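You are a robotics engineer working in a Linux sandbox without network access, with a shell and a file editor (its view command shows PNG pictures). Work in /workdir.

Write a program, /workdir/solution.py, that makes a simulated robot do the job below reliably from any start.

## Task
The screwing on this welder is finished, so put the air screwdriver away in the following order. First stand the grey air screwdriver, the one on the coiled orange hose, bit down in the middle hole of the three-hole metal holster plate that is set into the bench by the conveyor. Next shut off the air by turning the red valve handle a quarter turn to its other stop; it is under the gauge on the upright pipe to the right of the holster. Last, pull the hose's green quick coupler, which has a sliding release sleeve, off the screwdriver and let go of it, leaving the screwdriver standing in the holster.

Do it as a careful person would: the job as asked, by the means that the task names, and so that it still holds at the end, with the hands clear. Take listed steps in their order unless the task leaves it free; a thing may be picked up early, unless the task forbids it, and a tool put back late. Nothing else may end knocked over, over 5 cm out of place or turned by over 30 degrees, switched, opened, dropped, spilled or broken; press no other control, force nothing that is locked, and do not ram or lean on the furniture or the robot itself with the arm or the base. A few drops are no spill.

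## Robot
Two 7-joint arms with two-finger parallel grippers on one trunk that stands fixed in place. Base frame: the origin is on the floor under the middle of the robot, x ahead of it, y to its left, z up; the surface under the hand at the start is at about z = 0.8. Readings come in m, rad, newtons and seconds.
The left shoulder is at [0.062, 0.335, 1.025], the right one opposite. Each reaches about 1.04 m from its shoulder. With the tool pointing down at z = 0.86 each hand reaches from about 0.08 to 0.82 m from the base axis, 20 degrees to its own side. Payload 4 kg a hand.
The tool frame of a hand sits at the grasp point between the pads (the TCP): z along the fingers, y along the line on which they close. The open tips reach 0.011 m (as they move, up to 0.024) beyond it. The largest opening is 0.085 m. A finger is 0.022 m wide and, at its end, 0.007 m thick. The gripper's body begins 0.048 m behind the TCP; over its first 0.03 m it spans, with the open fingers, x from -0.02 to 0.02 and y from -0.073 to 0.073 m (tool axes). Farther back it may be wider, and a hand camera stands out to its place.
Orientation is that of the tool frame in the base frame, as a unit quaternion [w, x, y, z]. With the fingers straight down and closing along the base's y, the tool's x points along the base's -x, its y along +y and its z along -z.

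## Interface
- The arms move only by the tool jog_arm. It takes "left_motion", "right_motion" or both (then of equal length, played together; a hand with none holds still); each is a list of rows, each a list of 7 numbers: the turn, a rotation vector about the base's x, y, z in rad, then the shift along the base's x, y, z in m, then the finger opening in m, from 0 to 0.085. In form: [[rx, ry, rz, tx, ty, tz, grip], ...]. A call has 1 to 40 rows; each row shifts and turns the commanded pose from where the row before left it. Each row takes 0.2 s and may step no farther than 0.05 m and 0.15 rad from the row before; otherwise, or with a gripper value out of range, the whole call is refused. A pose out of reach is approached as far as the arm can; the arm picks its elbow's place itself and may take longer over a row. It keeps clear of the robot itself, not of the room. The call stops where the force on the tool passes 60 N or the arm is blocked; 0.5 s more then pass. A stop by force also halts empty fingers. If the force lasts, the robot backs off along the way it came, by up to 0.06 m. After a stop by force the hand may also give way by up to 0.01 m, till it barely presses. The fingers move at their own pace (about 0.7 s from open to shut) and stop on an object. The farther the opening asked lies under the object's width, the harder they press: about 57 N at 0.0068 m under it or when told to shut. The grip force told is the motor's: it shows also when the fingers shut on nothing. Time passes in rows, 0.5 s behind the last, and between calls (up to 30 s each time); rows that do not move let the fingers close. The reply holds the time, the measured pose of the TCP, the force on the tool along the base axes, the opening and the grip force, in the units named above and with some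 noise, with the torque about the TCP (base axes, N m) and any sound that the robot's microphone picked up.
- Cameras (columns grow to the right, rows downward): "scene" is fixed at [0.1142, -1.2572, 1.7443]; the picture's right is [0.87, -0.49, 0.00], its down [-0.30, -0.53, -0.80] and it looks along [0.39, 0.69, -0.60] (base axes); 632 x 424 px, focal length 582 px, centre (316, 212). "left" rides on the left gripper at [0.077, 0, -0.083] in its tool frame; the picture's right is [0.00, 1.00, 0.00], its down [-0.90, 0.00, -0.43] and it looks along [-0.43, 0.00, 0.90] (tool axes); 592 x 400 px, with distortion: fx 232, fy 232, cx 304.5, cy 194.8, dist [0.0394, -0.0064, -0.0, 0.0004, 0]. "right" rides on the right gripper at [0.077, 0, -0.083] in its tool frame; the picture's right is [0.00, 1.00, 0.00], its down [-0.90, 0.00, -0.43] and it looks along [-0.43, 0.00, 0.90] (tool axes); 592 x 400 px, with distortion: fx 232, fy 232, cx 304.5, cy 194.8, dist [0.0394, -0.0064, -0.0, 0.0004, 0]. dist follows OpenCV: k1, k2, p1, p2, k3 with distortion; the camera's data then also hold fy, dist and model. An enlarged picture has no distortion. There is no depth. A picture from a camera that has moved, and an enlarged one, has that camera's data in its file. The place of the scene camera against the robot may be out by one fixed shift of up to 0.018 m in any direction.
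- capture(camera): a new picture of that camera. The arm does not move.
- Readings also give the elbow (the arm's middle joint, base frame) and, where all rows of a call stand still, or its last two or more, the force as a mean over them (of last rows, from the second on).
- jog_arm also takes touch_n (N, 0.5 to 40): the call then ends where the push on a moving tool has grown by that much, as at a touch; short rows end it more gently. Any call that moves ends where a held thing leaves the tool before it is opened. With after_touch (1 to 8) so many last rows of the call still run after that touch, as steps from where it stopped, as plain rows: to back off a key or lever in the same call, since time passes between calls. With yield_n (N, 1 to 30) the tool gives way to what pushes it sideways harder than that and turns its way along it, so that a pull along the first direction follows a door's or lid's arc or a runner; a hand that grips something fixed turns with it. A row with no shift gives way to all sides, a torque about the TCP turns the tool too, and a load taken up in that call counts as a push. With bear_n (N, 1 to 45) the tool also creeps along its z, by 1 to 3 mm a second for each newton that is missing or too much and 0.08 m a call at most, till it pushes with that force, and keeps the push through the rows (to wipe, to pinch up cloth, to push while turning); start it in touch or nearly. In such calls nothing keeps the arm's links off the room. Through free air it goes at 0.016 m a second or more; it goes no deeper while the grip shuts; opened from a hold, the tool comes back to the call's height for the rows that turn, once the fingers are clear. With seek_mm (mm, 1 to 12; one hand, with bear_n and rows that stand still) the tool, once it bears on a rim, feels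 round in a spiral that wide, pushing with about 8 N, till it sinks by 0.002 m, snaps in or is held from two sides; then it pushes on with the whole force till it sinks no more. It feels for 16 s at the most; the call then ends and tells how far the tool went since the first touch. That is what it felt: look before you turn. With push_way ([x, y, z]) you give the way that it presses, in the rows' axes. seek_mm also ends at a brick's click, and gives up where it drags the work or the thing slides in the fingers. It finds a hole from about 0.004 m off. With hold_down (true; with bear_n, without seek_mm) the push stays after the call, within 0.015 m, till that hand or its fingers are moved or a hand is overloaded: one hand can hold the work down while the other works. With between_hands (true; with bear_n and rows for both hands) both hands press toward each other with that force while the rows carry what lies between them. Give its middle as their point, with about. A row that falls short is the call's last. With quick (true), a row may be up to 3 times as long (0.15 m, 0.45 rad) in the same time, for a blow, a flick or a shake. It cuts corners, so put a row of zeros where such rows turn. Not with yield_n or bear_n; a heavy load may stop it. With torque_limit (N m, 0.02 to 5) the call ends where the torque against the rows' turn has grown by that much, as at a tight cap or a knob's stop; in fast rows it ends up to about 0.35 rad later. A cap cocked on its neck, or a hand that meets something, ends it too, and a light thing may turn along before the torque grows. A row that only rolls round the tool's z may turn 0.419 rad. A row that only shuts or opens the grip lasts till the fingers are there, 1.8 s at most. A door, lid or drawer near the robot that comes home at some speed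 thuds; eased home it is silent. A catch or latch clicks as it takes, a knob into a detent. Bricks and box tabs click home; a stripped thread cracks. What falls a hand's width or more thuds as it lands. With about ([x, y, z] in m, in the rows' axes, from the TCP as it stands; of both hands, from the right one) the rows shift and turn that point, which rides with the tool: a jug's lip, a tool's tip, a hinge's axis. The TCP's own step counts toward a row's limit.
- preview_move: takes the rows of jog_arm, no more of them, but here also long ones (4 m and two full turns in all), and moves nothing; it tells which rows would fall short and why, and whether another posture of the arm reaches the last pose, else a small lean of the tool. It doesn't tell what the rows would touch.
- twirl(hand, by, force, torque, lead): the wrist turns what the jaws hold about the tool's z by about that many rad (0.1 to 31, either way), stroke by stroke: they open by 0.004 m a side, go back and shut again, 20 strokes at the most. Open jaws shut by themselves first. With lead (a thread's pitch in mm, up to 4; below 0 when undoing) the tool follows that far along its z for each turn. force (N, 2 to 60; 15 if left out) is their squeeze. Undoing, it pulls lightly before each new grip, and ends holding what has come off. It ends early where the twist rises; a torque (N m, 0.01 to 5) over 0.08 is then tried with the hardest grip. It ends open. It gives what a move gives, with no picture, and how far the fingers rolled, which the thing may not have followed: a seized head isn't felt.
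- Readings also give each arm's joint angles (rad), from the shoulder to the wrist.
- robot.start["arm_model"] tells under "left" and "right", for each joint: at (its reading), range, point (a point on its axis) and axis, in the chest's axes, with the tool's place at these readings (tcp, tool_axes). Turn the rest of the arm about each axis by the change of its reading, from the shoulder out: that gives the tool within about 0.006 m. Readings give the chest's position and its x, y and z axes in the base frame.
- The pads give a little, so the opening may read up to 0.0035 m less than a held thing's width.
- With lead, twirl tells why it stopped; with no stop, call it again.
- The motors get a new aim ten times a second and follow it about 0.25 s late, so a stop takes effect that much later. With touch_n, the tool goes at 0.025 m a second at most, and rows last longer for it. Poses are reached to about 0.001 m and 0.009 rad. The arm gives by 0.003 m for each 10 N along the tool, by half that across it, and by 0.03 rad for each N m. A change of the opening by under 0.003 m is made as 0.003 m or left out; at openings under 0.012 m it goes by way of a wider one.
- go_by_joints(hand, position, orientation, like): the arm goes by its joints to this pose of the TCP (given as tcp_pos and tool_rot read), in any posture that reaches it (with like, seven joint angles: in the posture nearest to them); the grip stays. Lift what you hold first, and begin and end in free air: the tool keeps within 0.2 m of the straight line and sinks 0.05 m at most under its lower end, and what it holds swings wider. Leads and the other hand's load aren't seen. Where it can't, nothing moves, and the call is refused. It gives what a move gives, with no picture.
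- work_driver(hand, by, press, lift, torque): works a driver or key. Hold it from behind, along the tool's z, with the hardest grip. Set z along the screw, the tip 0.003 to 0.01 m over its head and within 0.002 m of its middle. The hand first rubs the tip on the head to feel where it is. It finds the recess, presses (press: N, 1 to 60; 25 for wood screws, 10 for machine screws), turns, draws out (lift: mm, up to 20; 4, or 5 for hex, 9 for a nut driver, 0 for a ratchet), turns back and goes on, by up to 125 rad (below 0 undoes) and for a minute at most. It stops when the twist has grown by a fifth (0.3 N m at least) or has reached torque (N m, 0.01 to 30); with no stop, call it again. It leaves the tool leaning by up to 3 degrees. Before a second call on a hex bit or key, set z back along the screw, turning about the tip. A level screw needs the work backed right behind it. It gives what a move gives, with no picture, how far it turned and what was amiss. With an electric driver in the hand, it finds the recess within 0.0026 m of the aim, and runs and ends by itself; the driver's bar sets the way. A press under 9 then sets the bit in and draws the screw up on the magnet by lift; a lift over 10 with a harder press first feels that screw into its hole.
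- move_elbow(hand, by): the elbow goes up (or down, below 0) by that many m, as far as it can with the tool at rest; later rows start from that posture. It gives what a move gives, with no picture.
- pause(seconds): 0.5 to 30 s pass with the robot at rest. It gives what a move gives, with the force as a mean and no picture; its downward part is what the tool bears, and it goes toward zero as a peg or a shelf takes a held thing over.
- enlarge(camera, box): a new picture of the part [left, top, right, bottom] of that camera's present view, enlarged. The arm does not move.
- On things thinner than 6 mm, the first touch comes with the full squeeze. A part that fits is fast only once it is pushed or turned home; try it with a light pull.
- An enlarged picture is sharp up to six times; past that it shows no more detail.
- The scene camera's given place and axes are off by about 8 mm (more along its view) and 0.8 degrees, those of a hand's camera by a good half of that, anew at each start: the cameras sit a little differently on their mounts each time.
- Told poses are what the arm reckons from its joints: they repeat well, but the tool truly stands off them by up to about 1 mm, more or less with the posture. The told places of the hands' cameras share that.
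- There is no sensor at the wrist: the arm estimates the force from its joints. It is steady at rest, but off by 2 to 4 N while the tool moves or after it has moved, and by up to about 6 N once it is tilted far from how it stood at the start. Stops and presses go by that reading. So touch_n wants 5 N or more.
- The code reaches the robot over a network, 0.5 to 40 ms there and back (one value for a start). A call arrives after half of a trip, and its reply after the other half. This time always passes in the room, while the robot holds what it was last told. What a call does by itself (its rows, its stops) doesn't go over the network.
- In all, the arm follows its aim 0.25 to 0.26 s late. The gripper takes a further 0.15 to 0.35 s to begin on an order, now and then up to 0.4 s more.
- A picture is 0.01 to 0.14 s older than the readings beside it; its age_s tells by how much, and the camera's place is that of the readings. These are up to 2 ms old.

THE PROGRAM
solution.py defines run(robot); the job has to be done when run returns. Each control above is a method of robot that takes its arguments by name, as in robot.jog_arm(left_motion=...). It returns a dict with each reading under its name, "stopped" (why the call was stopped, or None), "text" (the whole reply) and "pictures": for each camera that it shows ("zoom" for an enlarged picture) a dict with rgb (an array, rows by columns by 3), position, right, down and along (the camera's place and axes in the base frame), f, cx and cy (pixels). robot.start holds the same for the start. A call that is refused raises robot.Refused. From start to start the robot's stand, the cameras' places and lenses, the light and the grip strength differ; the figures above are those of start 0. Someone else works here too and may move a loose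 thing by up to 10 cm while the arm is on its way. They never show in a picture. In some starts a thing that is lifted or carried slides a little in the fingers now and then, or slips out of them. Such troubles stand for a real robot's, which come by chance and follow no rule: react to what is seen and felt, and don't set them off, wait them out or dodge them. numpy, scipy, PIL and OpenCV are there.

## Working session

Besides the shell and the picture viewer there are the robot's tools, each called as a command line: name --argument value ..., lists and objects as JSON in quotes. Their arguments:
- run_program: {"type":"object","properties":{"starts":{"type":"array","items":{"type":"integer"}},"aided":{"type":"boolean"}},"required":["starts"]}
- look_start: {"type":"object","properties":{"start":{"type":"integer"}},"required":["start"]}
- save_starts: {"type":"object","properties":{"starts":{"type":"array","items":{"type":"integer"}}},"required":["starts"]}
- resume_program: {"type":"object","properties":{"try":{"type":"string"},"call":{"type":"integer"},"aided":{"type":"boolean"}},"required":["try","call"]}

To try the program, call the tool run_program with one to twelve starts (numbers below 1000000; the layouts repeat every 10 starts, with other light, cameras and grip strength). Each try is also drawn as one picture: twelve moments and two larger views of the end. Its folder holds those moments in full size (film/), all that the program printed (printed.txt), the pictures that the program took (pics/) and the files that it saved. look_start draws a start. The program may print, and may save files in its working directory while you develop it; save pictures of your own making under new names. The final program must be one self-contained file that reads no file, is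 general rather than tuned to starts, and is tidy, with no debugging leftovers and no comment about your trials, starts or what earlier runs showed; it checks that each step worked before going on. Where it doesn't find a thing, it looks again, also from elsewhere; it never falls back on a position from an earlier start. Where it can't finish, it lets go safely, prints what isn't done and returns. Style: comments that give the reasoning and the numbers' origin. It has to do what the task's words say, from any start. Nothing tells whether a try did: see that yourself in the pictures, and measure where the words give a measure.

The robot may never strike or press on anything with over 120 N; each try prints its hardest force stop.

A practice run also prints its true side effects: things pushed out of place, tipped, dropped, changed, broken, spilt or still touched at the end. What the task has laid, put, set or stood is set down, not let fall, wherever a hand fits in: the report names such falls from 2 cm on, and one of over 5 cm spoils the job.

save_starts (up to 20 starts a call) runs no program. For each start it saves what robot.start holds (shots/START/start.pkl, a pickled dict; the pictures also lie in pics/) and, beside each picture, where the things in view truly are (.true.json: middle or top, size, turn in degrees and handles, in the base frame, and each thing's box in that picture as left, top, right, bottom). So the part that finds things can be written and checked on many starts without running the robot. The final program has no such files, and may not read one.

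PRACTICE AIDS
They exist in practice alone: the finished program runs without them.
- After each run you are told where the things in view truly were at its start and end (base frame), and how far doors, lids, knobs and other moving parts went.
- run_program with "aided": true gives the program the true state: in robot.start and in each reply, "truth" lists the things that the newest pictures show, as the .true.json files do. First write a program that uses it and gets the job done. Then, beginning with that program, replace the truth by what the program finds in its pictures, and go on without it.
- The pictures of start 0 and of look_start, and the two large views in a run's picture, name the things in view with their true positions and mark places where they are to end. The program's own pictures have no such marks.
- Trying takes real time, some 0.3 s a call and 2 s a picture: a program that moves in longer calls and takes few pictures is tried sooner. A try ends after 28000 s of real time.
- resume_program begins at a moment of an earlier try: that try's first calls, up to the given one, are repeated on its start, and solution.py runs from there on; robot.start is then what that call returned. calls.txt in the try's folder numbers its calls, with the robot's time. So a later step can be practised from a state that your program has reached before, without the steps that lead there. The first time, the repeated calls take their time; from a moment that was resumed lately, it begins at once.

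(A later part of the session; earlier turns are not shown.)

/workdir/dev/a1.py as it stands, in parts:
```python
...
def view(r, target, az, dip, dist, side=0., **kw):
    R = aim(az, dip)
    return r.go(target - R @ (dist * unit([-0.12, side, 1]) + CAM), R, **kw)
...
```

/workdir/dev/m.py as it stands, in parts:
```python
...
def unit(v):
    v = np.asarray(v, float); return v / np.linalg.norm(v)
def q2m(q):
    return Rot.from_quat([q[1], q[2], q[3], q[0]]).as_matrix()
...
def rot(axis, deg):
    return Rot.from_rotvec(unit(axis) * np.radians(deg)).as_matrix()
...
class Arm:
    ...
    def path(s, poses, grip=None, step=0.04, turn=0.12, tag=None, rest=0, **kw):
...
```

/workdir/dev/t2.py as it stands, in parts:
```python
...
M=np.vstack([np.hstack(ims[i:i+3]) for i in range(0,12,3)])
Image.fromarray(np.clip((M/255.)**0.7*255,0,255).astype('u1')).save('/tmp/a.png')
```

run_program --starts '[2,3,4,5,6,7]' --aided true

```text
start 2: the program ran to its end; ended at 169 s after 98 calls; force stops 0; side effects: none; picture: runs/012_start2/film.png
truly, at the start (base frame, m): air screwdriver middle [0.74, -0.131, 0.819], turned 23.0 degrees; driver holster top [0.62, -0.445, 0.755], turned -90.0 degrees; red air valve middle [0.586, -0.653, 0.94], turned to 90.0 degrees (shut 0.0, open 90.0); green quick coupler middle [0.787, -0.23, 0.818], turned 23.0 degrees; first spare panel arc force wire connector middle [0.277, -0.585, 1.054], turned -136.0 degrees; first spare panel lamp wire connector middle [0.26, -0.538, 1.009], turned -117.0 degrees; first spare panel arc force twisted wires middle [0.265, -0.6, 1.018]; first spare panel lamp twisted wires middle [0.257, -0.572, 1.002]; first spare panel meter twisted wires middle [0.29, -0.66, 1.044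]; bare chassis fan rotor middle [0.434, -0.576, 0.923], turned to -0.0 degrees (shut 0.0, open 360.0); first spare panel meter wire connector middle [0.367, -0.737, 1.06], turned 164.0 degrees; bare chassis breaker toggle middle [0.435, -0.551, 0.838], turned to -25.0 degrees (shut -25.0, open 25.0); front panel middle [0.23, -0.612, 0.905], turned -90.0 degrees; bare chassis middle [0.428, -0.71, 0.91], turned -90.0 degrees; current twisted wires middle [0.82, -0.078, 1.015]; current wire connector middle [0.819, -0.114, 1.022], turned -105.0 degrees
truly, at the end (base frame, m): air screwdriver middle [0.619, -0.444, 0.835], turned 56.0 degrees; red air valve middle [0.586, -0.7, 0.987], turned to 0.3 degrees (shut 0.0, open 90.0); green quick coupler middle [0.781, -0.189, 0.813], turned -22.0 degrees; driver direction switch middle [0.637, -0.424, 0.89], turned to 0.0 degrees (shut 0.0, open 90.0); screw dish middle [0.687, 0.064, 0.81], turned -90.0 degrees; current knob middle [0.787, -0.095, 0.96], turned to 0.0 degrees (shut -135.0, open 135.0); current twisted wires middle [0.82, -0.077, 1.015]; lamp wire connector middle [0.845, 0.003, 1.009], turned -113.0 degrees; bare chassis fan rotor middle [0.434, -0.576, 0.923], turned to -0.0 degrees (shut 0.0, open 360.0); lamp twisted wires middle [0.843, -0.03, 1.002]; current wire connector middle [0.819, -0.113, 1.022], turned -105.0 degrees; sleeved lead connector middle [0.611, 0.239, 0.803], turned 163.0 degrees; arc force twisted wires middle [0.854, -0.057, 1.018]; arc force wire connector middle [0.865, -0.042, 1.054], turned -133.0 degrees; sleeved lead middle [0.697, 0.22, 0.814]; fan rotor middle [0.806, 0.223, 0.923], turned to -0.0 degrees (shut 0.0, open 360.0)
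truly, parts that move: red air valve turns from 0 (shut) to 90 (open) degrees: 90 at the start, -0 to 90 on the way, 0.3 at the end; bare chassis fan rotor turns from 0 (shut) to 360 (open) degrees: -0 at the start, -0 to -0 on the way, -0 at the end; bare chassis breaker toggle turns from -25 (shut) to 25 (open) degrees: -25 at the start, -25 to -25 on the way, -25 at the end; fan rotor turns from 0 (shut) to 360 (open) degrees: -0 at the start, -0 to -0 on the way, -0 at the end; current knob turns from -135 (shut) to 135 (open) degrees: 0 at the start, 0 to 0 on the way, 0 at the end; right pallet stop turns from 0 (shut) to 175 (open) degrees: -0 at the start, -0 to -0 on the way, -0 at the end; driver direction switch turns from 0 (shut) to 90 (open) degrees: 0 at the start, 0 to 0 on the way, 0 at the end; driver bit slides from 0 (shut) to 3 (open) mm: 0 at the start, 0 to 0 on the way, -0 at the end

start 3: the program ran to its end; ended at 164 s after 97 calls; force stops 0; side effects: none; picture: runs/012_start3/film.png
truly, at the start (base frame, m): air screwdriver middle [0.74, -0.181, 0.819], turned 23.0 degrees; driver holster top [0.62, -0.495, 0.755], turned -90.0 degrees; red air valve middle [0.586, -0.703, 0.94], turned to 90.0 degrees (shut 0.0, open 90.0); green quick coupler middle [0.787, -0.28, 0.818], turned 23.0 degrees; first spare panel lamp wire connector middle [0.26, -0.588, 1.009], turned -117.0 degrees; first spare panel arc force wire connector middle [0.277, -0.635, 1.054], turned -136.0 degrees; first spare panel lamp twisted wires middle [0.257, -0.622, 1.002]; first spare panel arc force twisted wires middle [0.265, -0.65, 1.018]; current twisted wires middle [0.82, -0.128, 1.015]; current knob middle [0.787, -0.146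, 0.96], turned to 0.0 degrees (shut -135.0, open 135.0); lamp wire connector middle [0.845, -0.048, 1.009], turned -113.0 degrees; first spare panel current twisted wires middle [0.231, -0.666, 1.015]; lamp twisted wires middle [0.843, -0.082, 1.002]; current wire connector middle [0.819, -0.164, 1.022], turned -105.0 degrees; first spare panel meter twisted wires middle [0.29, -0.71, 1.044]; arc force wire connector middle [0.865, -0.094, 1.054], turned -132.0 degrees
truly, at the end (base frame, m): air screwdriver middle [0.618, -0.495, 0.835], turned 95.0 degrees; red air valve middle [0.586, -0.75, 0.987], turned to 0.2 degrees (shut 0.0, open 90.0); green quick coupler middle [0.762, -0.234, 0.813], turned -16.0 degrees; screw dish middle [0.687, 0.014, 0.81], turned -90.0 degrees; driver direction switch middle [0.62, -0.469, 0.89], turned to 0.0 degrees (shut 0.0, open 90.0); current knob middle [0.787, -0.145, 0.96], turned to 0.0 degrees (shut -135.0, open 135.0); current twisted wires middle [0.82, -0.127, 1.015]; lamp wire connector middle [0.845, -0.047, 1.009], turned -113.0 degrees; sleeved lead connector middle [0.611, 0.189, 0.803], turned 163.0 degrees; lamp twisted wires middle [0.843, -0.08, 1.002]; current wire connector middle [0.819, -0.163, 1.022], turned -105.0 degrees; arc force twisted wires middle [0.854, -0.107, 1.018]; arc force wire connector middle [0.865, -0.092, 1.054], turned -132.0 degrees; sleeved lead middle [0.697, 0.17, 0.814]; red lead middle [0.689, 0.197, 0.817]; fan rotor middle [0.806, 0.173, 0.923], turned to -0.0 degrees (shut 0.0, open 360.0)
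truly, parts that move: red air valve turns from 0 (shut) to 90 (open) degrees: 90 at the start, -0 to 90 on the way, 0.2 at the end; current knob turns from -135 (shut) to 135 (open) degrees: 0 at the start, 0 to 0 on the way, 0 at the end; bare chassis fan rotor turns from 0 (shut) to 360 (open) degrees: -0 at the start, -0 to -0 on the way, -0 at the end; bare chassis breaker toggle turns from -25 (shut) to 25 (open) degrees: -25 at the start, -25 to -25 on the way, -25 at the end; fan rotor turns from 0 (shut) to 360 (open) degrees: -0 at the start, -0 to -0 on the way, -0 at the end; right pallet stop turns from 0 (shut) to 175 (open) degrees: -0 at the start, -0 to -0 on the way, -0 at the end; driver bit slides from 0 (shut) to 3 (open) mm: 0 at the start, 0 to 0 on the way, -0 at the end; coupler sleeve slides from 0 (shut) to 4 (open) mm: -0 at the start, -0 to 4 on the way, -0 at the end

start 4: the program ran to its end; ended at 166 s after 99 calls; force stops 0; side effects: none; picture: runs/012_start4/film.png
truly, at the start (base frame, m): air screwdriver middle [0.74, -0.081, 0.819], turned 23.0 degrees; red air valve middle [0.586, -0.603, 0.94], turned to 90.0 degrees (shut 0.0, open 90.0); green quick coupler middle [0.787, -0.18, 0.818], turned 23.0 degrees; first spare panel arc force wire connector middle [0.277, -0.535, 1.054], turned -136.0 degrees; first spare panel lamp wire connector middle [0.26, -0.488, 1.009], turned -117.0 degrees; first spare panel arc force twisted wires middle [0.265, -0.55, 1.018]; first spare panel lamp twisted wires middle [0.257, -0.522, 1.002]; first spare panel meter twisted wires middle [0.29, -0.61, 1.044]; first spare panel current twisted wires middle [0.231, -0.566, 1.015]; first spare panel current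 wire connector middle [0.227, -0.602, 1.022], turned -109.0 degrees; first spare panel meter wire connector middle [0.367, -0.687, 1.06], turned 164.0 degrees; first spare panel arc force knob middle [0.264, -0.582, 0.96], turned to 0.0 degrees (shut -135.0, open 135.0); bare chassis fan rotor middle [0.434, -0.526, 0.923], turned to -0.0 degrees (shut 0.0, open 360.0); front panel middle [0.23, -0.562, 0.905], turned -90.0 degrees; brass nut middle [0.54, 0.43, 0.807], turned -80.0 degrees; hex bolt middle [0.545, 0.445, 0.808], turned -109.0 degrees
truly, at the end (base frame, m): air screwdriver middle [0.619, -0.394, 0.835], turned 51.0 degrees; red air valve middle [0.586, -0.65, 0.987], turned to 0.4 degrees (shut 0.0, open 90.0); green quick coupler middle [0.781, -0.15, 0.812], turned -33.0 degrees; bare chassis fan rotor middle [0.434, -0.526, 0.923], turned to -0.0 degrees (shut 0.0, open 360.0); driver direction switch middle [0.639, -0.376, 0.89], turned to 0.0 degrees (shut 0.0, open 90.0); screw dish middle [0.687, 0.114, 0.81], turned -90.0 degrees; current knob middle [0.787, -0.045, 0.96], turned to 0.0 degrees (shut -135.0, open 135.0); first spare panel lamp twisted wires middle [0.257, -0.522, 1.002]; first spare panel arc force twisted wires middle [0.265, -0.55, 1.018]; current twisted wires middle [0.82, -0.027, 1.015]; lamp wire connector middle [0.845, 0.053, 1.009], turned -113.0 degrees; lamp twisted wires middle [0.843, 0.02, 1.002]; first spare panel meter twisted wires middle [0.29, -0.61, 1.044]; sleeved lead connector middle [0.612, 0.289, 0.803], turned 163.0 degrees; current wire connector middle [0.819, -0.063, 1.022], turned -105.0 degrees; arc force twisted wires middle [0.854, -0.007, 1.018]
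truly, parts that move: red air valve turns from 0 (shut) to 90 (open) degrees: 90 at the start, -0 to 90 on the way, 0.4 at the end; first spare panel arc force knob turns from -135 (shut) to 135 (open) degrees: 0 at the start, 0 to 0 on the way, 0 at the end; bare chassis fan rotor turns from 0 (shut) to 360 (open) degrees: -0 at the start, -0 to -0 on the way, -0 at the end; bare chassis breaker toggle turns from -25 (shut) to 25 (open) degrees: -25 at the start, -25 to -25 on the way, -25 at the end; fan rotor turns from 0 (shut) to 360 (open) degrees: -0 at the start, -0 to -0 on the way, -0 at the end; gauge needle turns from 0 (shut) to 163 (open) degrees: 162 at the start, -0 to 162 on the way, 0.7 at the end; current knob turns from -135 (shut) to 135 (open) degrees: 0 at the start, 0 to 0 on the way, 0 at the end; right pallet stop turns from 0 (shut) to 175 (open) degrees: -0 at the start, -0 to -0 on the way, -0 at the end

start 5: the program ran to its end; ended at 165 s after 99 calls; force stops 0; side effects: none; picture: runs/012_start5/film.png
truly, at the start (base frame, m): air screwdriver middle [0.74, -0.131, 0.819], turned 23.0 degrees; driver holster top [0.62, -0.445, 0.755], turned -90.0 degrees; red air valve middle [0.586, -0.653, 0.94], turned to 90.0 degrees (shut 0.0, open 90.0); green quick coupler middle [0.787, -0.23, 0.818], turned 23.0 degrees; first spare panel arc force wire connector middle [0.277, -0.585, 1.054], turned -136.0 degrees; first spare panel lamp wire connector middle [0.26, -0.538, 1.009], turned -117.0 degrees; first spare panel lamp twisted wires middle [0.257, -0.572, 1.002]; first spare panel arc force twisted wires middle [0.265, -0.6, 1.018]; first spare panel current twisted wires middle [0.231, -0.616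, 1.015]; first spare panel meter twisted wires middle [0.29, -0.66, 1.044]; first spare panel current wire connector middle [0.227, -0.652, 1.022], turned -109.0 degrees; bare chassis fan rotor middle [0.434, -0.576, 0.923], turned to -0.0 degrees (shut 0.0, open 360.0); front panel middle [0.23, -0.612, 0.905], turned -90.0 degrees; bare chassis breaker toggle middle [0.435, -0.551, 0.838], turned to -25.0 degrees (shut -25.0, open 25.0); bare chassis middle [0.428, -0.71, 0.91], turned -90.0 degrees; current twisted wires middle [0.82, -0.078, 1.015]
truly, at the end (base frame, m): air screwdriver middle [0.619, -0.443, 0.835], turned 62.0 degrees; driver holster top [0.62, -0.445, 0.755], turned -90.0 degrees; red air valve middle [0.586, -0.699, 0.987], turned to 0.9 degrees (shut 0.0, open 90.0); green quick coupler middle [0.772, -0.177, 0.813], turned -22.0 degrees; driver direction switch middle [0.635, -0.421, 0.89], turned to 0.0 degrees (shut 0.0, open 90.0); screw dish middle [0.687, 0.064, 0.81], turned -90.0 degrees; current knob middle [0.787, -0.095, 0.96], turned to 0.0 degrees (shut -135.0, open 135.0); current twisted wires middle [0.82, -0.077, 1.015]; lamp wire connector middle [0.845, 0.003, 1.009], turned -113.0 degrees; bare chassis fan rotor middle [0.434, -0.576, 0.923], turned to -0.0 degrees (shut 0.0, open 360.0); lamp twisted wires middle [0.843, -0.03, 1.002]; current wire connector middle [0.819, -0.113, 1.022], turned -105.0 degrees; sleeved lead connector middle [0.611, 0.239, 0.803], turned 163.0 degrees; arc force twisted wires middle [0.854, -0.057, 1.018]; arc force wire connector middle [0.865, -0.042, 1.054], turned -133.0 degrees; sleeved lead middle [0.697, 0.22, 0.814]
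truly, parts that move: red air valve turns from 0 (shut) to 90 (open) degrees: 90 at the start, -0 to 90 on the way, 0.9 at the end; bare chassis fan rotor turns from 0 (shut) to 360 (open) degrees: -0 at the start, -0 to -0 on the way, -0 at the end; bare chassis breaker toggle turns from -25 (shut) to 25 (open) degrees: -25 at the start, -25 to -25 on the way, -25 at the end; fan rotor turns from 0 (shut) to 360 (open) degrees: -0 at the start, -0 to -0 on the way, -0 at the end; gauge needle turns from 0 (shut) to 163 (open) degrees: 162 at the start, -0 to 162 on the way, 1.7 at the end; current knob turns from -135 (shut) to 135 (open) degrees: 0 at the start, 0 to 0 on the way, 0 at the end; right pallet stop turns from 0 (shut) to 175 (open) degrees: -0 at the start, -0 to -0 on the way, -0 at the end; driver direction switch turns from 0 (shut) to 90 (open) degrees: 0 at the start, 0 to 0 on the way, 0 at the end

start 6: the program ran to its end; ended at 153 s after 97 calls; force stops 0; side effects: none; picture: runs/012_start6/film.png
truly, at the start (base frame, m): air screwdriver middle [0.74, -0.181, 0.819], turned 23.0 degrees; red air valve middle [0.586, -0.703, 0.94], turned to 90.0 degrees (shut 0.0, open 90.0); green quick coupler middle [0.788, -0.28, 0.818], turned 23.0 degrees; first spare panel arc force wire connector middle [0.278, -0.635, 1.054], turned -136.0 degrees; first spare panel lamp wire connector middle [0.26, -0.588, 1.009], turned -117.0 degrees; first spare panel lamp twisted wires middle [0.257, -0.622, 1.002]; first spare panel arc force twisted wires middle [0.265, -0.649, 1.018]; first spare panel current twisted wires middle [0.231, -0.666, 1.015]; first spare panel meter twisted wires middle [0.29, -0.71, 1.044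]; first spare panel current wire connector middle [0.227, -0.702, 1.022], turned -109.0 degrees; bare chassis fan rotor middle [0.434, -0.626, 0.923], turned to -0.0 degrees (shut 0.0, open 360.0); front panel middle [0.23, -0.662, 0.905], turned -90.0 degrees; bare chassis breaker toggle middle [0.435, -0.601, 0.838], turned to -25.0 degrees (shut -25.0, open 25.0); bare chassis middle [0.428, -0.76, 0.91], turned -90.0 degrees
truly, at the end (base frame, m): air screwdriver middle [0.618, -0.496, 0.835], turned 95.0 degrees; red air valve middle [0.586, -0.749, 0.987], turned to 0.8 degrees (shut 0.0, open 90.0); green quick coupler middle [0.766, -0.241, 0.813], turned -16.0 degrees; screw dish middle [0.687, 0.014, 0.81], turned -90.0 degrees; driver direction switch middle [0.62, -0.469, 0.89], turned to 0.0 degrees (shut 0.0, open 90.0); current knob middle [0.787, -0.145, 0.96], turned to 0.0 degrees (shut -135.0, open 135.0); current twisted wires middle [0.82, -0.127, 1.015]; lamp wire connector middle [0.845, -0.046, 1.009], turned -113.0 degrees; lamp twisted wires middle [0.843, -0.08, 1.002]; sleeved lead connector middle [0.611, 0.189, 0.803], turned 163.0 degrees; current wire connector middle [0.819, -0.163, 1.022], turned -105.0 degrees; arc force twisted wires middle [0.854, -0.107, 1.018]; arc force wire connector middle [0.865, -0.092, 1.054], turned -132.0 degrees; sleeved lead middle [0.697, 0.17, 0.814]; fan rotor middle [0.805, 0.174, 0.923], turned to -0.0 degrees (shut 0.0, open 360.0); red lead middle [0.689, 0.197, 0.817]
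truly, parts that move: red air valve turns from 0 (shut) to 90 (open) degrees: 90 at the start, -0 to 90 on the way, 0.8 at the end; bare chassis fan rotor turns from 0 (shut) to 360 (open) degrees: -0 at the start, -0 to -0 on the way, -0 at the end; bare chassis breaker toggle turns from -25 (shut) to 25 (open) degrees: -25 at the start, -25 to -25 on the way, -25 at the end; fan rotor turns from 0 (shut) to 360 (open) degrees: -0 at the start, -0 to -0 on the way, -0 at the end; current knob turns from -135 (shut) to 135 (open) degrees: 0 at the start, 0 to 0 on the way, 0 at the end; right pallet stop turns from 0 (shut) to 175 (open) degrees: -0 at the start, -0 to -0 on the way, -0 at the end; driver direction switch turns from 0 (shut) to 90 (open) degrees: 0 at the start, 0 to 0 on the way, 0 at the end; driver bit slides from 0 (shut) to 3 (open) mm: 0 at the start, 0 to 0 on the way, -0 at the end

start 7: the program ran to its end; ended at 154 s after 96 calls; force stops 0; side effects: none; picture: runs/012_start7/film.png
truly, at the start (base frame, m): air screwdriver middle [0.74, -0.081, 0.819], turned 23.0 degrees; driver holster top [0.62, -0.395, 0.755], turned -90.0 degrees; red air valve middle [0.586, -0.603, 0.94], turned to 90.0 degrees (shut 0.0, open 90.0); green quick coupler middle [0.787, -0.18, 0.818], turned 23.0 degrees; first spare panel arc force wire connector middle [0.277, -0.535, 1.054], turned -136.0 degrees; first spare panel meter twisted wires middle [0.29, -0.61, 1.044]; first spare panel arc force twisted wires middle [0.265, -0.55, 1.018]; first spare panel lamp wire connector middle [0.26, -0.488, 1.009], turned -117.0 degrees; first spare panel lamp twisted wires middle [0.257, -0.522, 1.002]; first spare panel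 meter wire connector middle [0.367, -0.687, 1.06], turned 164.0 degrees; bare chassis fan rotor middle [0.434, -0.526, 0.923], turned to -0.0 degrees (shut 0.0, open 360.0); first spare panel arc force knob middle [0.264, -0.582, 0.96], turned to 0.0 degrees (shut -135.0, open 135.0); front panel middle [0.23, -0.562, 0.905], turned -90.0 degrees; bare chassis middle [0.428, -0.66, 0.91], turned -90.0 degrees; bare chassis breaker toggle middle [0.435, -0.501, 0.838], turned to -25.0 degrees (shut -25.0, open 25.0); capacitor board middle [0.23, -0.73, 0.825], turned -87.0 degrees
truly, at the end (base frame, m): air screwdriver middle [0.618, -0.397, 0.835], turned 104.0 degrees; driver holster top [0.62, -0.395, 0.755], turned -90.0 degrees; red air valve middle [0.586, -0.65, 0.987], turned to 0.4 degrees (shut 0.0, open 90.0); green quick coupler middle [0.777, -0.13, 0.813], turned -22.0 degrees; driver direction switch middle [0.616, -0.37, 0.89], turned to 0.0 degrees (shut 0.0, open 90.0); bare chassis fan rotor middle [0.434, -0.526, 0.923], turned to -0.0 degrees (shut 0.0, open 360.0); screw dish middle [0.687, 0.114, 0.81], turned -90.0 degrees; current knob middle [0.787, -0.045, 0.96], turned to -0.0 degrees (shut -135.0, open 135.0); current twisted wires middle [0.82, -0.027, 1.015]; lamp wire connector middle [0.845, 0.053, 1.009], turned -113.0 degrees; first spare panel meter twisted wires middle [0.29, -0.61, 1.044]; lamp twisted wires middle [0.843, 0.02, 1.002]; current wire connector middle [0.819, -0.063, 1.022], turned -105.0 degrees; sleeved lead connector middle [0.612, 0.289, 0.803], turned 163.0 degrees; arc force twisted wires middle [0.854, -0.007, 1.018]; arc force wire connector middle [0.865, 0.008, 1.054], turned -133.0 degrees
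truly, parts that move: red air valve turns from 0 (shut) to 90 (open) degrees: 90 at the start, -0 to 90 on the way, 0.4 at the end; bare chassis fan rotor turns from 0 (shut) to 360 (open) degrees: -0 at the start, -0 to -0 on the way, -0 at the end; first spare panel arc force knob turns from -135 (shut) to 135 (open) degrees: 0 at the start, 0 to 0 on the way, 0 at the end; bare chassis breaker toggle turns from -25 (shut) to 25 (open) degrees: -25 at the start, -25 to -25 on the way, -25 at the end; fan rotor turns from 0 (shut) to 360 (open) degrees: -0 at the start, -0 to -0 on the way, -0 at the end; gauge needle turns from 0 (shut) to 163 (open) degrees: 162 at the start, -0 to 162 on the way, 0.8 at the end; right pallet stop turns from 0 (shut) to 175 (open) degrees: -0 at the start, -0 to -0 on the way, -0 at the end; driver direction switch turns from 0 (shut) to 90 (open) degrees: 0 at the start, 0 to 0 on the way, 0 at the end
```

```bash
cd /workdir; for s in 2 3 4 5 6 7; do echo "== $s"; grep -vE "^(ready|park|v[0-9] |cpre|lpre|vpre|free|end|lay0|preload|unl|vgrip|open|down|lgrip| l )|^ *$|coupler sleeve|red air|quick coupler" runs/012_start$s/printed.txt | sed -E "s/\| T [^|]*\|/|/; s/\| j( -?[0-9.]+){7}//; s/stopped in row [0-9]+ \(right hand\)//; s/T air screwdriver//; s/'//g; s/ r t[0-9]+ p//" | cut -c1-100 | tr '\n' ';' | sed -E 's/ +/ /g'; echo; done
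```

```text
== 2
 {centre: [0.74, -0.131, 0.819], yaw: 23.0, tilt: 90};shut 0.7500 -0.1476 0.8296 | F 1.1 0.0 2.0 | w 0.0360 ;up 0.6595 -0.3005 1.0508 | F -0.2 0.8 -4.0 | w 0.0360 ; {centre: [0.65, -0.284, 1.04], yaw: 23.0, tilt: 90};over 0.6154 -0.4359 1.0235 | F 1.3 2.3 -5.5 | w 0.0355 ; {centre: [0.615, -0.447, 1.003], yaw: 91.0, tilt: 1};in 0.6162 -0.4359 0.9345 | F 2.3 1.0 -5.2 | w 0.0355 ;in2 0.6165 -0.4362 0.8915 | F 1.1 1.8 -2.7 | w 0.0355 : the force on the tool changed by as much as; {centre: [0.616, -0.447, 0.871], yaw: 91.0, tilt: 1};seek 0.6216 -0.4359 0.8556 | F 1.9 2.3 -1.7 | w 0.0353 : it sank and bears again, or is held from t; [the right tool went since the first touch: [0.0054, -0.0001, -0.0358]];in3 0.6215 -0.4358 0.8555 | F 1.4 1.9 -1.3 | w 0.0353 : the force on the tool changed by as much as;seated 0.6214 -0.4361 0.8556 | F 0.9 1.3 -2.0 | w 0.0353 ; {centre: [0.621, -0.447, 0.835], yaw: 93.0, tilt: 2}; {centre: [0.62, -0.443, 0.835], yaw: 49.0, tilt: 0};v45 0.5808 -0.6279 1.0062 | F -0.5 6.3 -9.7 | w 0.0079 ;v95 0.5812 -0.6785 1.0251 | F -6.7 22.6 -5.0 | w 0.0079 ; {centre: [0.62, -0.443, 0.835], yaw: 49.0, tilt: 0};cgrip 0.6125 -0.4471 0.9374 | F -0.9 0.7 4.5 | w 0.0372 ; {centre: [0.62, -0.445, 0.835], yaw: 50.0, tilt: 1};pull 0.6123 -0.4474 0.9379 | F 0.9 0.5 -13.6 | w 0.0367 ;pull 0.6138 -0.4510 0.9504 | F -0.3 -3.5 -3.6 | w 0.0307 ;pull 0.6125 -0.4525 0.9548 | F 0.1 -5.0 -15.2 | w 0.0288 ;pull 0.6123 -0.4531 0.9604 | F 2.0 -6.5 -19.3 | w 0.0288 ;pull 0.6133 -0.4483 0.9768 | F -0.1 -0.5 0.4 | w 0.0245 ; [heard: pop]; [heard: pop]; {centre: [0.619, -0.444, 0.835], yaw: 56.0, tilt: 0};lay 0.7572 -0.1747 0.8514 | F -1.2 0.2 2.0 | w 0.0245 : the force on the tool changed by as much as;
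== 3
 {centre: [0.74, -0.181, 0.819], yaw: 23.0, tilt: 90};shut 0.7500 -0.1973 0.8301 | F -0.3 -1.2 2.9 | w 0.0356 ;up 0.6606 -0.3497 1.0495 | F 0.4 -1.7 -5.9 | w 0.0356 ; {centre: [0.651, -0.333, 1.038], yaw: 23.0, tilt: 90};over 0.6171 -0.4852 1.0230 | F -0.1 0.3 -5.9 | w 0.0356 ; {centre: [0.617, -0.495, 1.003], yaw: 88.0, tilt: 0};in 0.6163 -0.4858 0.9328 | F 0.9 -0.1 -4.7 | w 0.0356 ;in2 0.6173 -0.4854 0.8911 | F 1.2 -1.5 -4.1 | w 0.0356 : the force on the tool changed by as much a; {centre: [0.616, -0.495, 0.871], yaw: 88.0, tilt: 1};seek 0.6228 -0.4825 0.8554 | F -0.1 -0.2 -3.1 | w 0.0351 : it sank and bears again, or is held from; [the right tool went since the first touch: [0.006, 0.0029, -0.0357]];in3 0.6228 -0.4828 0.8553 | F 0.3 0.4 -2.6 | w 0.0351 : the force on the tool changed by as much as;seated 0.6228 -0.4828 0.8553 | F 0.4 0.6 -3.2 | w 0.0351 ; {centre: [0.622, -0.493, 0.835], yaw: 91.0, tilt: 1}; {centre: [0.62, -0.492, 0.835], yaw: 67.0, tilt: 0};v45 0.5807 -0.6768 1.0030 | F -2.6 6.5 -8.3 | w 0.0080 ;v95 0.5806 -0.7254 1.0219 | F -11.2 28.8 -3.5 | w 0.0080 ; {centre: [0.62, -0.492, 0.835], yaw: 67.0, tilt: 0};cgrip 0.6140 -0.4977 0.9383 | F 2.3 -1.3 2.4 | w 0.0244 ; {centre: [0.618, -0.494, 0.835], yaw: 97.0, tilt: 0};pull 0.6136 -0.4999 0.9390 | F 7.6 -3.2 -9.1 | w 0.0244 ;pull 0.6125 -0.5004 0.9427 | F 7.2 -5.4 -16.0 | w 0.0244 ;pull 0.6122 -0.5004 0.9475 | F 8.1 -5.4 -20.0 | w 0.0244 ;pull 0.6129 -0.4978 0.9702 | F 1.8 -2.5 -2.0 | w 0.0244 ; [heard: pop]; [heard: pop]; {centre: [0.618, -0.495, 0.835], yaw: 95.0, tilt: 0};lay 0.7579 -0.2188 0.8336 | F -0.2 -0.8 1.3 | w 0.0244 : the force on the tool changed by as much a;
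== 4
 {centre: [0.74, -0.081, 0.819], yaw: 23.0, tilt: 90};shut 0.7491 -0.0970 0.8292 | F -0.5 -0.4 2.8 | w 0.0359 ;up 0.6600 -0.2499 1.0494 | F -0.3 -1.6 -7.3 | w 0.0359 ; {centre: [0.65, -0.234, 1.039], yaw: 23.0, tilt: 90};over 0.6161 -0.3849 1.0230 | F -0.7 -1.3 -5.9 | w 0.0359 ; {centre: [0.616, -0.397, 1.004], yaw: 87.0, tilt: 0};in 0.6163 -0.3854 0.9334 | F -0.1 -2.1 -6.1 | w 0.0359 ;in2 0.6161 -0.3854 0.8898 | F -0.6 -1.7 -4.5 | w 0.0359 : the force on the tool changed by as much ; {centre: [0.616, -0.397, 0.871], yaw: 87.0, tilt: 0};seek 0.6216 -0.3853 0.8891 | F 0.8 -0.5 3.6 | w 0.0351 ; [the right tool went since the first touch: [0.0056, -0.0001, -0.0009]];in3 0.6218 -0.3893 0.8871 | F -0.1 -4.5 -1.0 | w 0.0351 : the force on the tool changed by as much ;seated 0.6221 -0.3891 0.8872 | F 1.1 -4.6 -2.1 | w 0.0351 ; {centre: [0.621, -0.4, 0.869], yaw: 94.0, tilt: 7}; {centre: [0.622, -0.394, 0.836], yaw: 47.0, tilt: 3};v45 0.5813 -0.5764 1.0023 | F -5.3 4.5 -7.4 | w 0.0081 ;v95 0.5812 -0.6270 1.0215 | F -10.0 21.3 -4.6 | w 0.0081 ; {centre: [0.62, -0.393, 0.835], yaw: 46.0, tilt: 0};cgrip 0.6132 -0.3971 0.9373 | F -1.5 2.0 0.6 | w 0.0375 ; {centre: [0.62, -0.395, 0.835], yaw: 47.0, tilt: 1};pull 0.6127 -0.3964 0.9377 | F -2.2 1.0 -15.6 | w 0.0373 ;pull 0.6139 -0.4013 0.9511 | F -4.2 -2.9 -10.0 | w 0.0305 ;pull 0.6139 -0.4038 0.9603 | F -2.8 -5.8 -9.2 | w 0.0243 ;pull 0.6135 -0.4038 0.9617 | F -0.2 -7.1 -18.0 | w 0.0243 ;pull 0.6132 -0.4034 0.9665 | F -0.2 -6.1 -23.8 | w 0.0243 ;pull 0.6136 -0.3975 0.9843 | F -0.2 -1.0 -1.1 | w 0.0243 ; [heard: pop]; [heard: pop]; {centre: [0.619, -0.394, 0.835], yaw: 51.0, tilt: 0};lay 0.7577 -0.1242 0.8514 | F -0.8 -0.9 0.6 | w 0.0243 : the force on the tool changed by as much a;
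== 5
 {centre: [0.74, -0.131, 0.819], yaw: 23.0, tilt: 90};shut 0.7494 -0.1474 0.8284 | F 0.1 -2.0 -0.5 | w 0.0360 ;up 0.6594 -0.3003 1.0502 | F -0.6 -0.8 -8.9 | w 0.0355 ; {centre: [0.65, -0.284, 1.041], yaw: 19.0, tilt: 91};over 0.6167 -0.4356 1.0239 | F 0.4 -2.1 -8.8 | w 0.0352 ; {centre: [0.616, -0.445, 1.002], yaw: 93.0, tilt: 3};in 0.6156 -0.4354 0.9330 | F -1.5 -0.3 -8.9 | w 0.0352 ;in2 0.6160 -0.4362 0.8953 | F 0.7 -2.1 -4.6 | w 0.0352 : the force on the tool changed by as much a; {centre: [0.616, -0.446, 0.871], yaw: 94.0, tilt: 4};seek 0.6190 -0.4407 0.8605 | F 0.3 -1.4 -5.5 | w 0.0352 : it sank and bears again, or is held from ; [the right tool went since the first touch: [0.0032, -0.0046, -0.0349]];in3 0.6189 -0.4404 0.8604 | F -1.0 -0.1 -5.2 | w 0.0352 : the force on the tool changed by as much ;seated 0.6189 -0.4404 0.8604 | F -0.9 -0.1 -6.0 | w 0.0352 ; {centre: [0.62, -0.45, 0.836], yaw: 95.0, tilt: 4}; {centre: [0.62, -0.443, 0.835], yaw: 49.0, tilt: 0};v45 0.5802 -0.6267 1.0030 | F -4.6 4.5 -11.6 | w 0.0080 ;v95 0.5803 -0.6774 1.0229 | F -10.3 20.8 -8.2 | w 0.0080 ; {centre: [0.62, -0.443, 0.835], yaw: 49.0, tilt: 0};cgrip 0.6124 -0.4458 0.9372 | F -1.1 -0.6 0.7 | w 0.0371 ; {centre: [0.621, -0.444, 0.835], yaw: 49.0, tilt: 0};pull 0.6119 -0.4470 0.9385 | F 2.1 -0.8 -11.2 | w 0.0360 ;pull 0.6133 -0.4508 0.9458 | F 0.6 -3.3 -16.6 | w 0.0307 ;pull 0.6130 -0.4511 0.9496 | F 3.9 -3.9 -22.3 | w 0.0301 ;pull 0.6135 -0.4504 0.9602 | F 4.4 -5.7 -17.0 | w 0.0243 ;pull 0.6129 -0.4508 0.9645 | F 5.7 -5.9 -25.5 | w 0.0243 ;pull 0.6136 -0.4475 0.9853 | F -1.1 -2.4 -0.8 | w 0.0243 ; [heard: pop]; [heard: pop]; {centre: [0.619, -0.443, 0.835], yaw: 62.0, tilt: 0};lay 0.7579 -0.1706 0.8407 | F -0.3 -0.9 -0.7 | w 0.0243 : the force on the tool changed by as much ;
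== 6
 {centre: [0.74, -0.181, 0.819], yaw: 23.0, tilt: 90};shut 0.7502 -0.1967 0.8281 | F 0.4 -0.2 0.6 | w 0.0361 ;up 0.6605 -0.3496 1.0502 | F 0.9 0.6 -7.0 | w 0.0361 ; {centre: [0.65, -0.333, 1.041], yaw: 23.0, tilt: 90};over 0.6167 -0.4853 1.0237 | F -1.1 -0.4 -7.3 | w 0.0361 ; {centre: [0.617, -0.496, 1.005], yaw: 87.0, tilt: 1};in 0.6167 -0.4857 0.9332 | F 0.0 -0.1 -5.6 | w 0.0356 ;in2 0.6174 -0.4856 0.8900 | F -1.2 -1.1 -4.1 | w 0.0356 : the force on the tool changed by as much ; {centre: [0.617, -0.496, 0.871], yaw: 90.0, tilt: 1};seek 0.6213 -0.4832 0.8540 | F -1.3 -1.1 -4.3 | w 0.0356 : it sank and bears again, or is held from; [the right tool went since the first touch: [0.004, 0.0024, -0.0359]];in3 0.6212 -0.4832 0.8539 | F 0.2 -0.2 -4.1 | w 0.0356 : the force on the tool changed by as much a;seated 0.6212 -0.4832 0.8540 | F 0.2 -0.1 -4.8 | w 0.0356 ; {centre: [0.621, -0.494, 0.835], yaw: 91.0, tilt: 0}; {centre: [0.622, -0.493, 0.835], yaw: 81.0, tilt: 0};v45 0.5810 -0.6757 1.0010 | F 1.5 5.4 -9.3 | w 0.0079 ;v95 0.5809 -0.7296 1.0211 | F -8.1 21.7 -6.2 | w 0.0079 ; {centre: [0.622, -0.493, 0.835], yaw: 81.0, tilt: 0};cgrip 0.6134 -0.4983 0.9373 | F -0.9 -1.9 1.1 | w 0.0244 ; {centre: [0.62, -0.494, 0.835], yaw: 98.0, tilt: 0};pull 0.6125 -0.4997 0.9374 | F -0.3 -3.2 -12.7 | w 0.0244 ;pull 0.6118 -0.5000 0.9420 | F 2.2 -5.9 -18.8 | w 0.0244 ;pull 0.6119 -0.5003 0.9471 | F 3.8 -6.5 -24.5 | w 0.0244 ;pull 0.6138 -0.4971 0.9689 | F 0.6 -2.2 -2.0 | w 0.0244 ; [heard: pop]; [heard: pop]; {centre: [0.618, -0.496, 0.835], yaw: 95.0, tilt: 0};lay 0.7585 -0.2194 0.8348 | F 0.4 -1.5 1.3 | w 0.0244 : the force on the tool changed by as much as;
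== 7
 {centre: [0.74, -0.081, 0.819], yaw: 23.0, tilt: 90};shut 0.7494 -0.0984 0.8296 | F 2.3 0.2 -1.9 | w 0.0360 ;up 0.6598 -0.2502 1.0512 | F 0.5 0.8 -7.4 | w 0.0360 ; {centre: [0.65, -0.233, 1.04], yaw: 23.0, tilt: 90};over 0.6159 -0.3856 1.0248 | F -1.9 1.0 -8.2 | w 0.0360 ; {centre: [0.616, -0.396, 1.006], yaw: 88.0, tilt: 1};in 0.6159 -0.3853 0.9344 | F -1.0 1.0 -6.4 | w 0.0360 ;in2 0.6158 -0.3863 0.8898 | F -1.3 0.8 -4.3 | w 0.0360 : the force on the tool changed by as much a; {centre: [0.616, -0.396, 0.871], yaw: 88.0, tilt: 0};seek 0.6212 -0.3860 0.8545 | F -1.9 0.8 -4.8 | w 0.0357 : it sank and bears again, or is held from ; [the right tool went since the first touch: [0.0049, 0.0001, -0.0355]];in3 0.6211 -0.3858 0.8543 | F -1.5 1.0 -4.0 | w 0.0357 : the force on the tool changed by as much a;seated 0.6211 -0.3858 0.8543 | F -1.4 0.9 -4.6 | w 0.0357 ; {centre: [0.621, -0.396, 0.835], yaw: 88.0, tilt: 1}; {centre: [0.619, -0.397, 0.835], yaw: 102.0, tilt: 0};v45 0.5803 -0.5777 1.0042 | F -2.2 5.7 -11.2 | w 0.0081 ;v95 0.5802 -0.6309 1.0237 | F -8.0 20.7 -9.5 | w 0.0081 ; {centre: [0.619, -0.397, 0.835], yaw: 102.0, tilt: 0};cgrip 0.6131 -0.3977 0.9371 | F -0.7 -1.1 -0.2 | w 0.0248 ; {centre: [0.619, -0.396, 0.835], yaw: 104.0, tilt: 1};pull 0.6126 -0.3986 0.9390 | F 0.8 -2.7 -11.0 | w 0.0248 ;pull 0.6120 -0.3985 0.9414 | F 2.6 -3.5 -17.6 | w 0.0248 ;pull 0.6129 -0.3977 0.9610 | F -0.9 1.1 -1.9 | w 0.0248 ; [heard: pop]; [heard: pop]; {centre: [0.618, -0.397, 0.835], yaw: 104.0, tilt: 0};lay 0.7579 -0.1175 0.8316 | F -0.2 -0.1 0.2 | w 0.0245 : the force on the tool changed by as much a;
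```

```bash
cd /workdir; cat > dev/v.py <<'E'
import sys; sys.path.insert(0,'/workdir/dev')
from m import *
import glob, itertools
from scipy.optimize import least_squares
from PIL import Image
class View:
    """A picture with the pose of the camera that took it."""
    def __init__(self, pic, mount=np.zeros(6)):
        self.rgb = pic['rgb']
        self.told_pos = np.array(pic['position'], float)
        self.told_rot = np.column_stack([pic['right'], pic['down'], pic['along']])
        self.K = np.array([[pic['f'], 0, pic['cx']], [0, pic.get('fy', pic['f']), pic['cy']], [0, 0, 1.]])
        self.dist = np.array(pic.get('dist', np.zeros(5)), float)
        self.correct(mount)
    def correct(self, mount):
        self.pos = self.told_pos + self.told_rot @ mount[:3]
        self.rot = self.told_rot @ Rot.from_rotvec(mount[3:6]).as_matrix()
    def pixels(self, P):
        d = (np.asarray(P) - self.pos) @ self.rot
        xy = d[..., :2] / np.maximum(d[..., 2:], 1e-3)
        r2 = np.minimum((xy ** 2).sum(-1, keepdims=True), 4)
        return xy * (1 + self.dist[0] * r2 + self.dist[1] * r2 ** 2) * self.K.diagonal()[:2] + self.K[:2, 2]
    def rays(self, uv):
        xy = cv2.undistortPoints(np.asarray(uv, float).reshape(-1, 1, 2), self.K, self.dist)[:, 0]
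        d = np.column_stack([xy, np.ones(len(xy))]) @ self.rot.T
        return d / np.linalg.norm(d, axis=1, keepdims=True)
    def on_level(self, uv, z):
        d = self.rays(uv)
        return self.pos + d * ((z - self.pos[2]) / np.minimum(d[:, 2:], -1e-3))
def load(run, name):
    return pickle.load(open(f'/workdir/runs/{run}/{name}.pkl', 'rb'))
def find_holes(view, z=0.8):
    grey = cv2.GaussianBlur(view.rgb.mean(2).astype(np.float32), (0, 0), 0.6)
    rows = []
    for level in range(40, 200, 12):
        contours, _ = cv2.findContours((grey < level).astype(np.uint8), cv2.RETR_LIST, cv2.CHAIN_APPROX_NONE)
        discs = []
        for c in contours:
            if not 12 <= len(c) <= 600 or cv2.contourArea(c, oriented=True) > 0: continue
            P = view.on_level(c[:, 0], z)
            m = cv2.moments((1000 * P[:, :2]).astype(np.float32))
            if m['m00'] < 1: continue
            mid = np.array([m['m10'] / m['m00'] / 1000, m['m01'] / m['m00'] / 1000, z])
            r = np.linalg.norm(P - mid, axis=1)
            if 0.011 < r.mean() < 0.019 and r.std() < 0.09 * r.mean(): discs.append(mid)
        for a, m, b in itertools.permutations(discs, 3):
            if a[1] < b[1] and 0.08 < np.linalg.norm(b - a) < 0.115 and np.linalg.norm((a + b) / 2 - m) < 0.003:
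                rows.append([a, m, b])
    return (np.median(rows, axis=0), len(rows), np.std(rows,axis=0).max()) if rows else None
def calibrate(views, holes, extra=False):
    uv = [v.pixels(h) for v, h in zip(views, holes)]
    def res(x):
        out = []
        for v, u in zip(views, uv):
            v.correct(x[:6]); P = x[6:15].reshape(3, 3)
            px = v.pixels(P)
            if extra: px = (px - v.K[:2, 2]) * (1 + x[15]) + v.K[:2, 2]
            out.append(((px - u) / v.K[0, 0] * np.linalg.norm(P[1] - v.pos)).ravel() / 0.0005)
        return np.concatenate(out + [x[:3] / 0.01, x[3:6] / 0.008, x[15:] / 0.02])
    r = least_squares(res, np.r_[np.zeros(6), np.ravel(holes[0]), [0] * extra], x_scale=0.01)
    return r.x, r.fun
RUNS = ['012_start%d' % s for s in range(2, 8)]
if __name__ == '__main__':
    for run in RUNS:
        v0 = View(load(run, 'v0')); print(run, 'overview', find_holes(v0)[0][1], find_holes(v0)[1])
        views = [View(load(run, n + 'h')) for n in ['v0', 'v1', 'v3', 'v2']]
        H = [find_holes(v) for v in views]; print('   ', [(h[1], round(h[2] * 1000, 2)) for h in H])
        for e in (0, 1):
            for v in views: v.correct(np.zeros(6))
            x, f = calibrate(views, [h[0] for h in H], e)
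            print('   mount', (x[:3] * 1000).round(1), np.degrees(x[3:6]).round(2), 'mid', x[9:12], 'span %.4f' % np.linalg.norm(x[6:9] - x[12:15]), 'rms mm %.2f' % (0.5 * np.sqrt((f[:24] ** 2).mean())), x[15:])
E
python3 dev/v.py; python3 - <<'E'
import sys; sys.path.insert(0,'/workdir/dev')
from v import *
for n in ['v0','v0h','v1','v2','v3','g2','c1']:
    p=load('012_start2',n); R=q2m(p['reading']['right_tool_rot']); t=np.array(p['reading']['right_tcp_pos'])
    print(n,R.T@(p['position']-t),R.T@p['along'],R.T@p['right'],p['f'],p['cx'],p['cy'],p.get('dist'))
E
```

```text
012_start2 overview [ 0.6187 -0.4464  0.8   ] 11
    [(11, np.float64(0.61)), (10, np.float64(0.62)), (11, np.float64(1.24)), (8, np.float64(0.45))]
   mount [-3.5 -4.2  4. ] [ 0.17  0.18 -0.02] mid [ 0.6237 -0.4454  0.7999] span 0.0950 rms mm 0.05 []
   mount [-3.5 -4.3  3.7] [ 0.17  0.19 -0.02] mid [ 0.6237 -0.4454  0.7998] span 0.0950 rms mm 0.05 [0.0011]
012_start3 overview [ 0.6288 -0.4989  0.8   ] 12
    [(11, np.float64(0.78)), (10, np.float64(0.06)), (9, np.float64(0.44)), (8, np.float64(0.29))]
   mount [1.7 1.6 3.6] [-0.   -0.25  0.06] mid [ 0.6247 -0.4975  0.8013] span 0.0950 rms mm 0.02 []
   mount [1.6 1.6 2.5] [-0.01 -0.2   0.06] mid [ 0.6246 -0.4976  0.8008] span 0.0949 rms mm 0.02 [0.0045]
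012_start4 overview [ 0.6269 -0.3935  0.8   ] 13
    [(10, np.float64(0.75)), (10, np.float64(0.54)), (8, np.float64(0.67)), (6, np.float64(0.17))]
   mount [-1.6  2.3  3.3] [0.02 0.28 0.17] mid [ 0.6239 -0.3956  0.7985] span 0.0949 rms mm 0.04 []
   mount [-1.5  2.2  2.9] [0.02 0.29 0.16] mid [ 0.6238 -0.3957  0.7983] span 0.0949 rms mm 0.04 [0.0018]
012_start5 overview [ 0.6144 -0.4401  0.8   ] 11
    [(10, np.float64(0.22)), (10, np.float64(0.26)), (10, np.float64(0.59)), (9, np.float64(0.26))]
   mount [ 4.4 -5.5 -3.8] [-0.02 -0.02 -0.07] mid [ 0.6205 -0.4462  0.7979] span 0.0951 rms mm 0.06 []
   mount [ 4.4 -5.5 -3.3] [-0.01 -0.04 -0.06] mid [ 0.6206 -0.4461  0.7981] span 0.0952 rms mm 0.06 [-0.0023]
012_start6 overview [ 0.6304 -0.4923  0.8   ] 9
    [(10, np.float64(0.85)), (10, np.float64(0.63)), (8, np.float64(0.44)), (6, np.float64(0.08))]
   mount [-3.9  3.7 -3.7] [-0.09  0.42 -0.14] mid [ 0.6259 -0.4939  0.8009] span 0.0951 rms mm 0.03 []
   mount [-3.8  3.7 -2.7] [-0.08  0.38 -0.13] mid [ 0.6261 -0.4938  0.8014] span 0.0951 rms mm 0.04 [-0.0044]
012_start7 overview [ 0.6206 -0.3957  0.8   ] 9
    [(9, np.float64(0.78)), (9, np.float64(0.65)), (7, np.float64(0.25)), (6, np.float64(0.38))]
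   mount [-2.3 -1.7  1.9] [0.04 0.18 0.28] mid [ 0.6222 -0.3966  0.7978] span 0.0950 rms mm 0.06 []
   mount [-2.3 -1.7  2.1] [0.04 0.18 0.28] mid [ 0.6222 -0.3966  0.7979] span 0.0950 rms mm 0.05 [-0.0009]Traceback (most recent call last):
  File "<stdin>", line 4, in <module>
KeyError: 'right_tool_rot'
```

```bash
cd /workdir; cat > dev/t4.py <<'E'
from v import *
def mount_of(run):
    views = [View(load(run, n + 'h')) for n in ['v0', 'v1', 'v3', 'v2']]
    x, f = calibrate(views, [find_holes(v)[0] for v in views]); return x[:6], x[6:15].reshape(3,3)
if __name__=='__main__':
    M={r:mount_of(r) for r in RUNS}; pickle.dump(M,open('/tmp/M.pkl','wb'))
    out=[]
    for run in ['012_start2','012_start4','012_start7']:
        p=load(run,'v5d'); v=View(p,M[run][0]); T={t['name']:t for t in p['truth']}
        print(T['coupler sleeve']['centre'],T['air screwdriver']['centre'],T.get('driver bit',{}).get('centre'))
        S=np.array(T['coupler sleeve']['centre']); a=np.array([-np.sin(np.radians(23)),np.cos(np.radians(23)),0]); n=unit(np.cross(a,S+0.1*a-v.pos))
        s,t=np.meshgrid(np.arange(-0.07,0.27,0.0002),np.arange(-0.035,0.035,0.0002))
        uv=v.pixels(S+s[...,None]*a+t[...,None]*n).astype('f4')
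        im=cv2.remap(v.rgb,uv[...,0],uv[...,1],cv2.INTER_CUBIC).copy()
        for k in range(-7,27):
            x=int((k/100+0.07)/0.0002); cv2.line(im,(x,0),(x,25),(255,0,0)); cv2.line(im,(x,325),(x,350),(255,0,0)); cv2.putText(im,str(k),(x+2,14),0,0.45,(255,0,0))
        for k in range(-3,4):
            y=int((k/100+0.035)/0.0002)
            for x in range(0,1700,100): cv2.line(im,(x,y),(x+6,y),(0,0,255))
        out.append(im)
    Image.fromarray(np.vstack(out)).save('/tmp/a.png')
E
cd dev; python3 t4.py
```

```text
Traceback (most recent call last):
  File "/workdir/dev/t4.py", line 10, in <module>
    print(T['coupler sleeve']['centre'],T['air screwdriver']['centre'],T.get('driver bit',{}).get('centre'))
          ~^^^^^^^^^^^^^^^^^^
KeyError: 'coupler sleeve'
```

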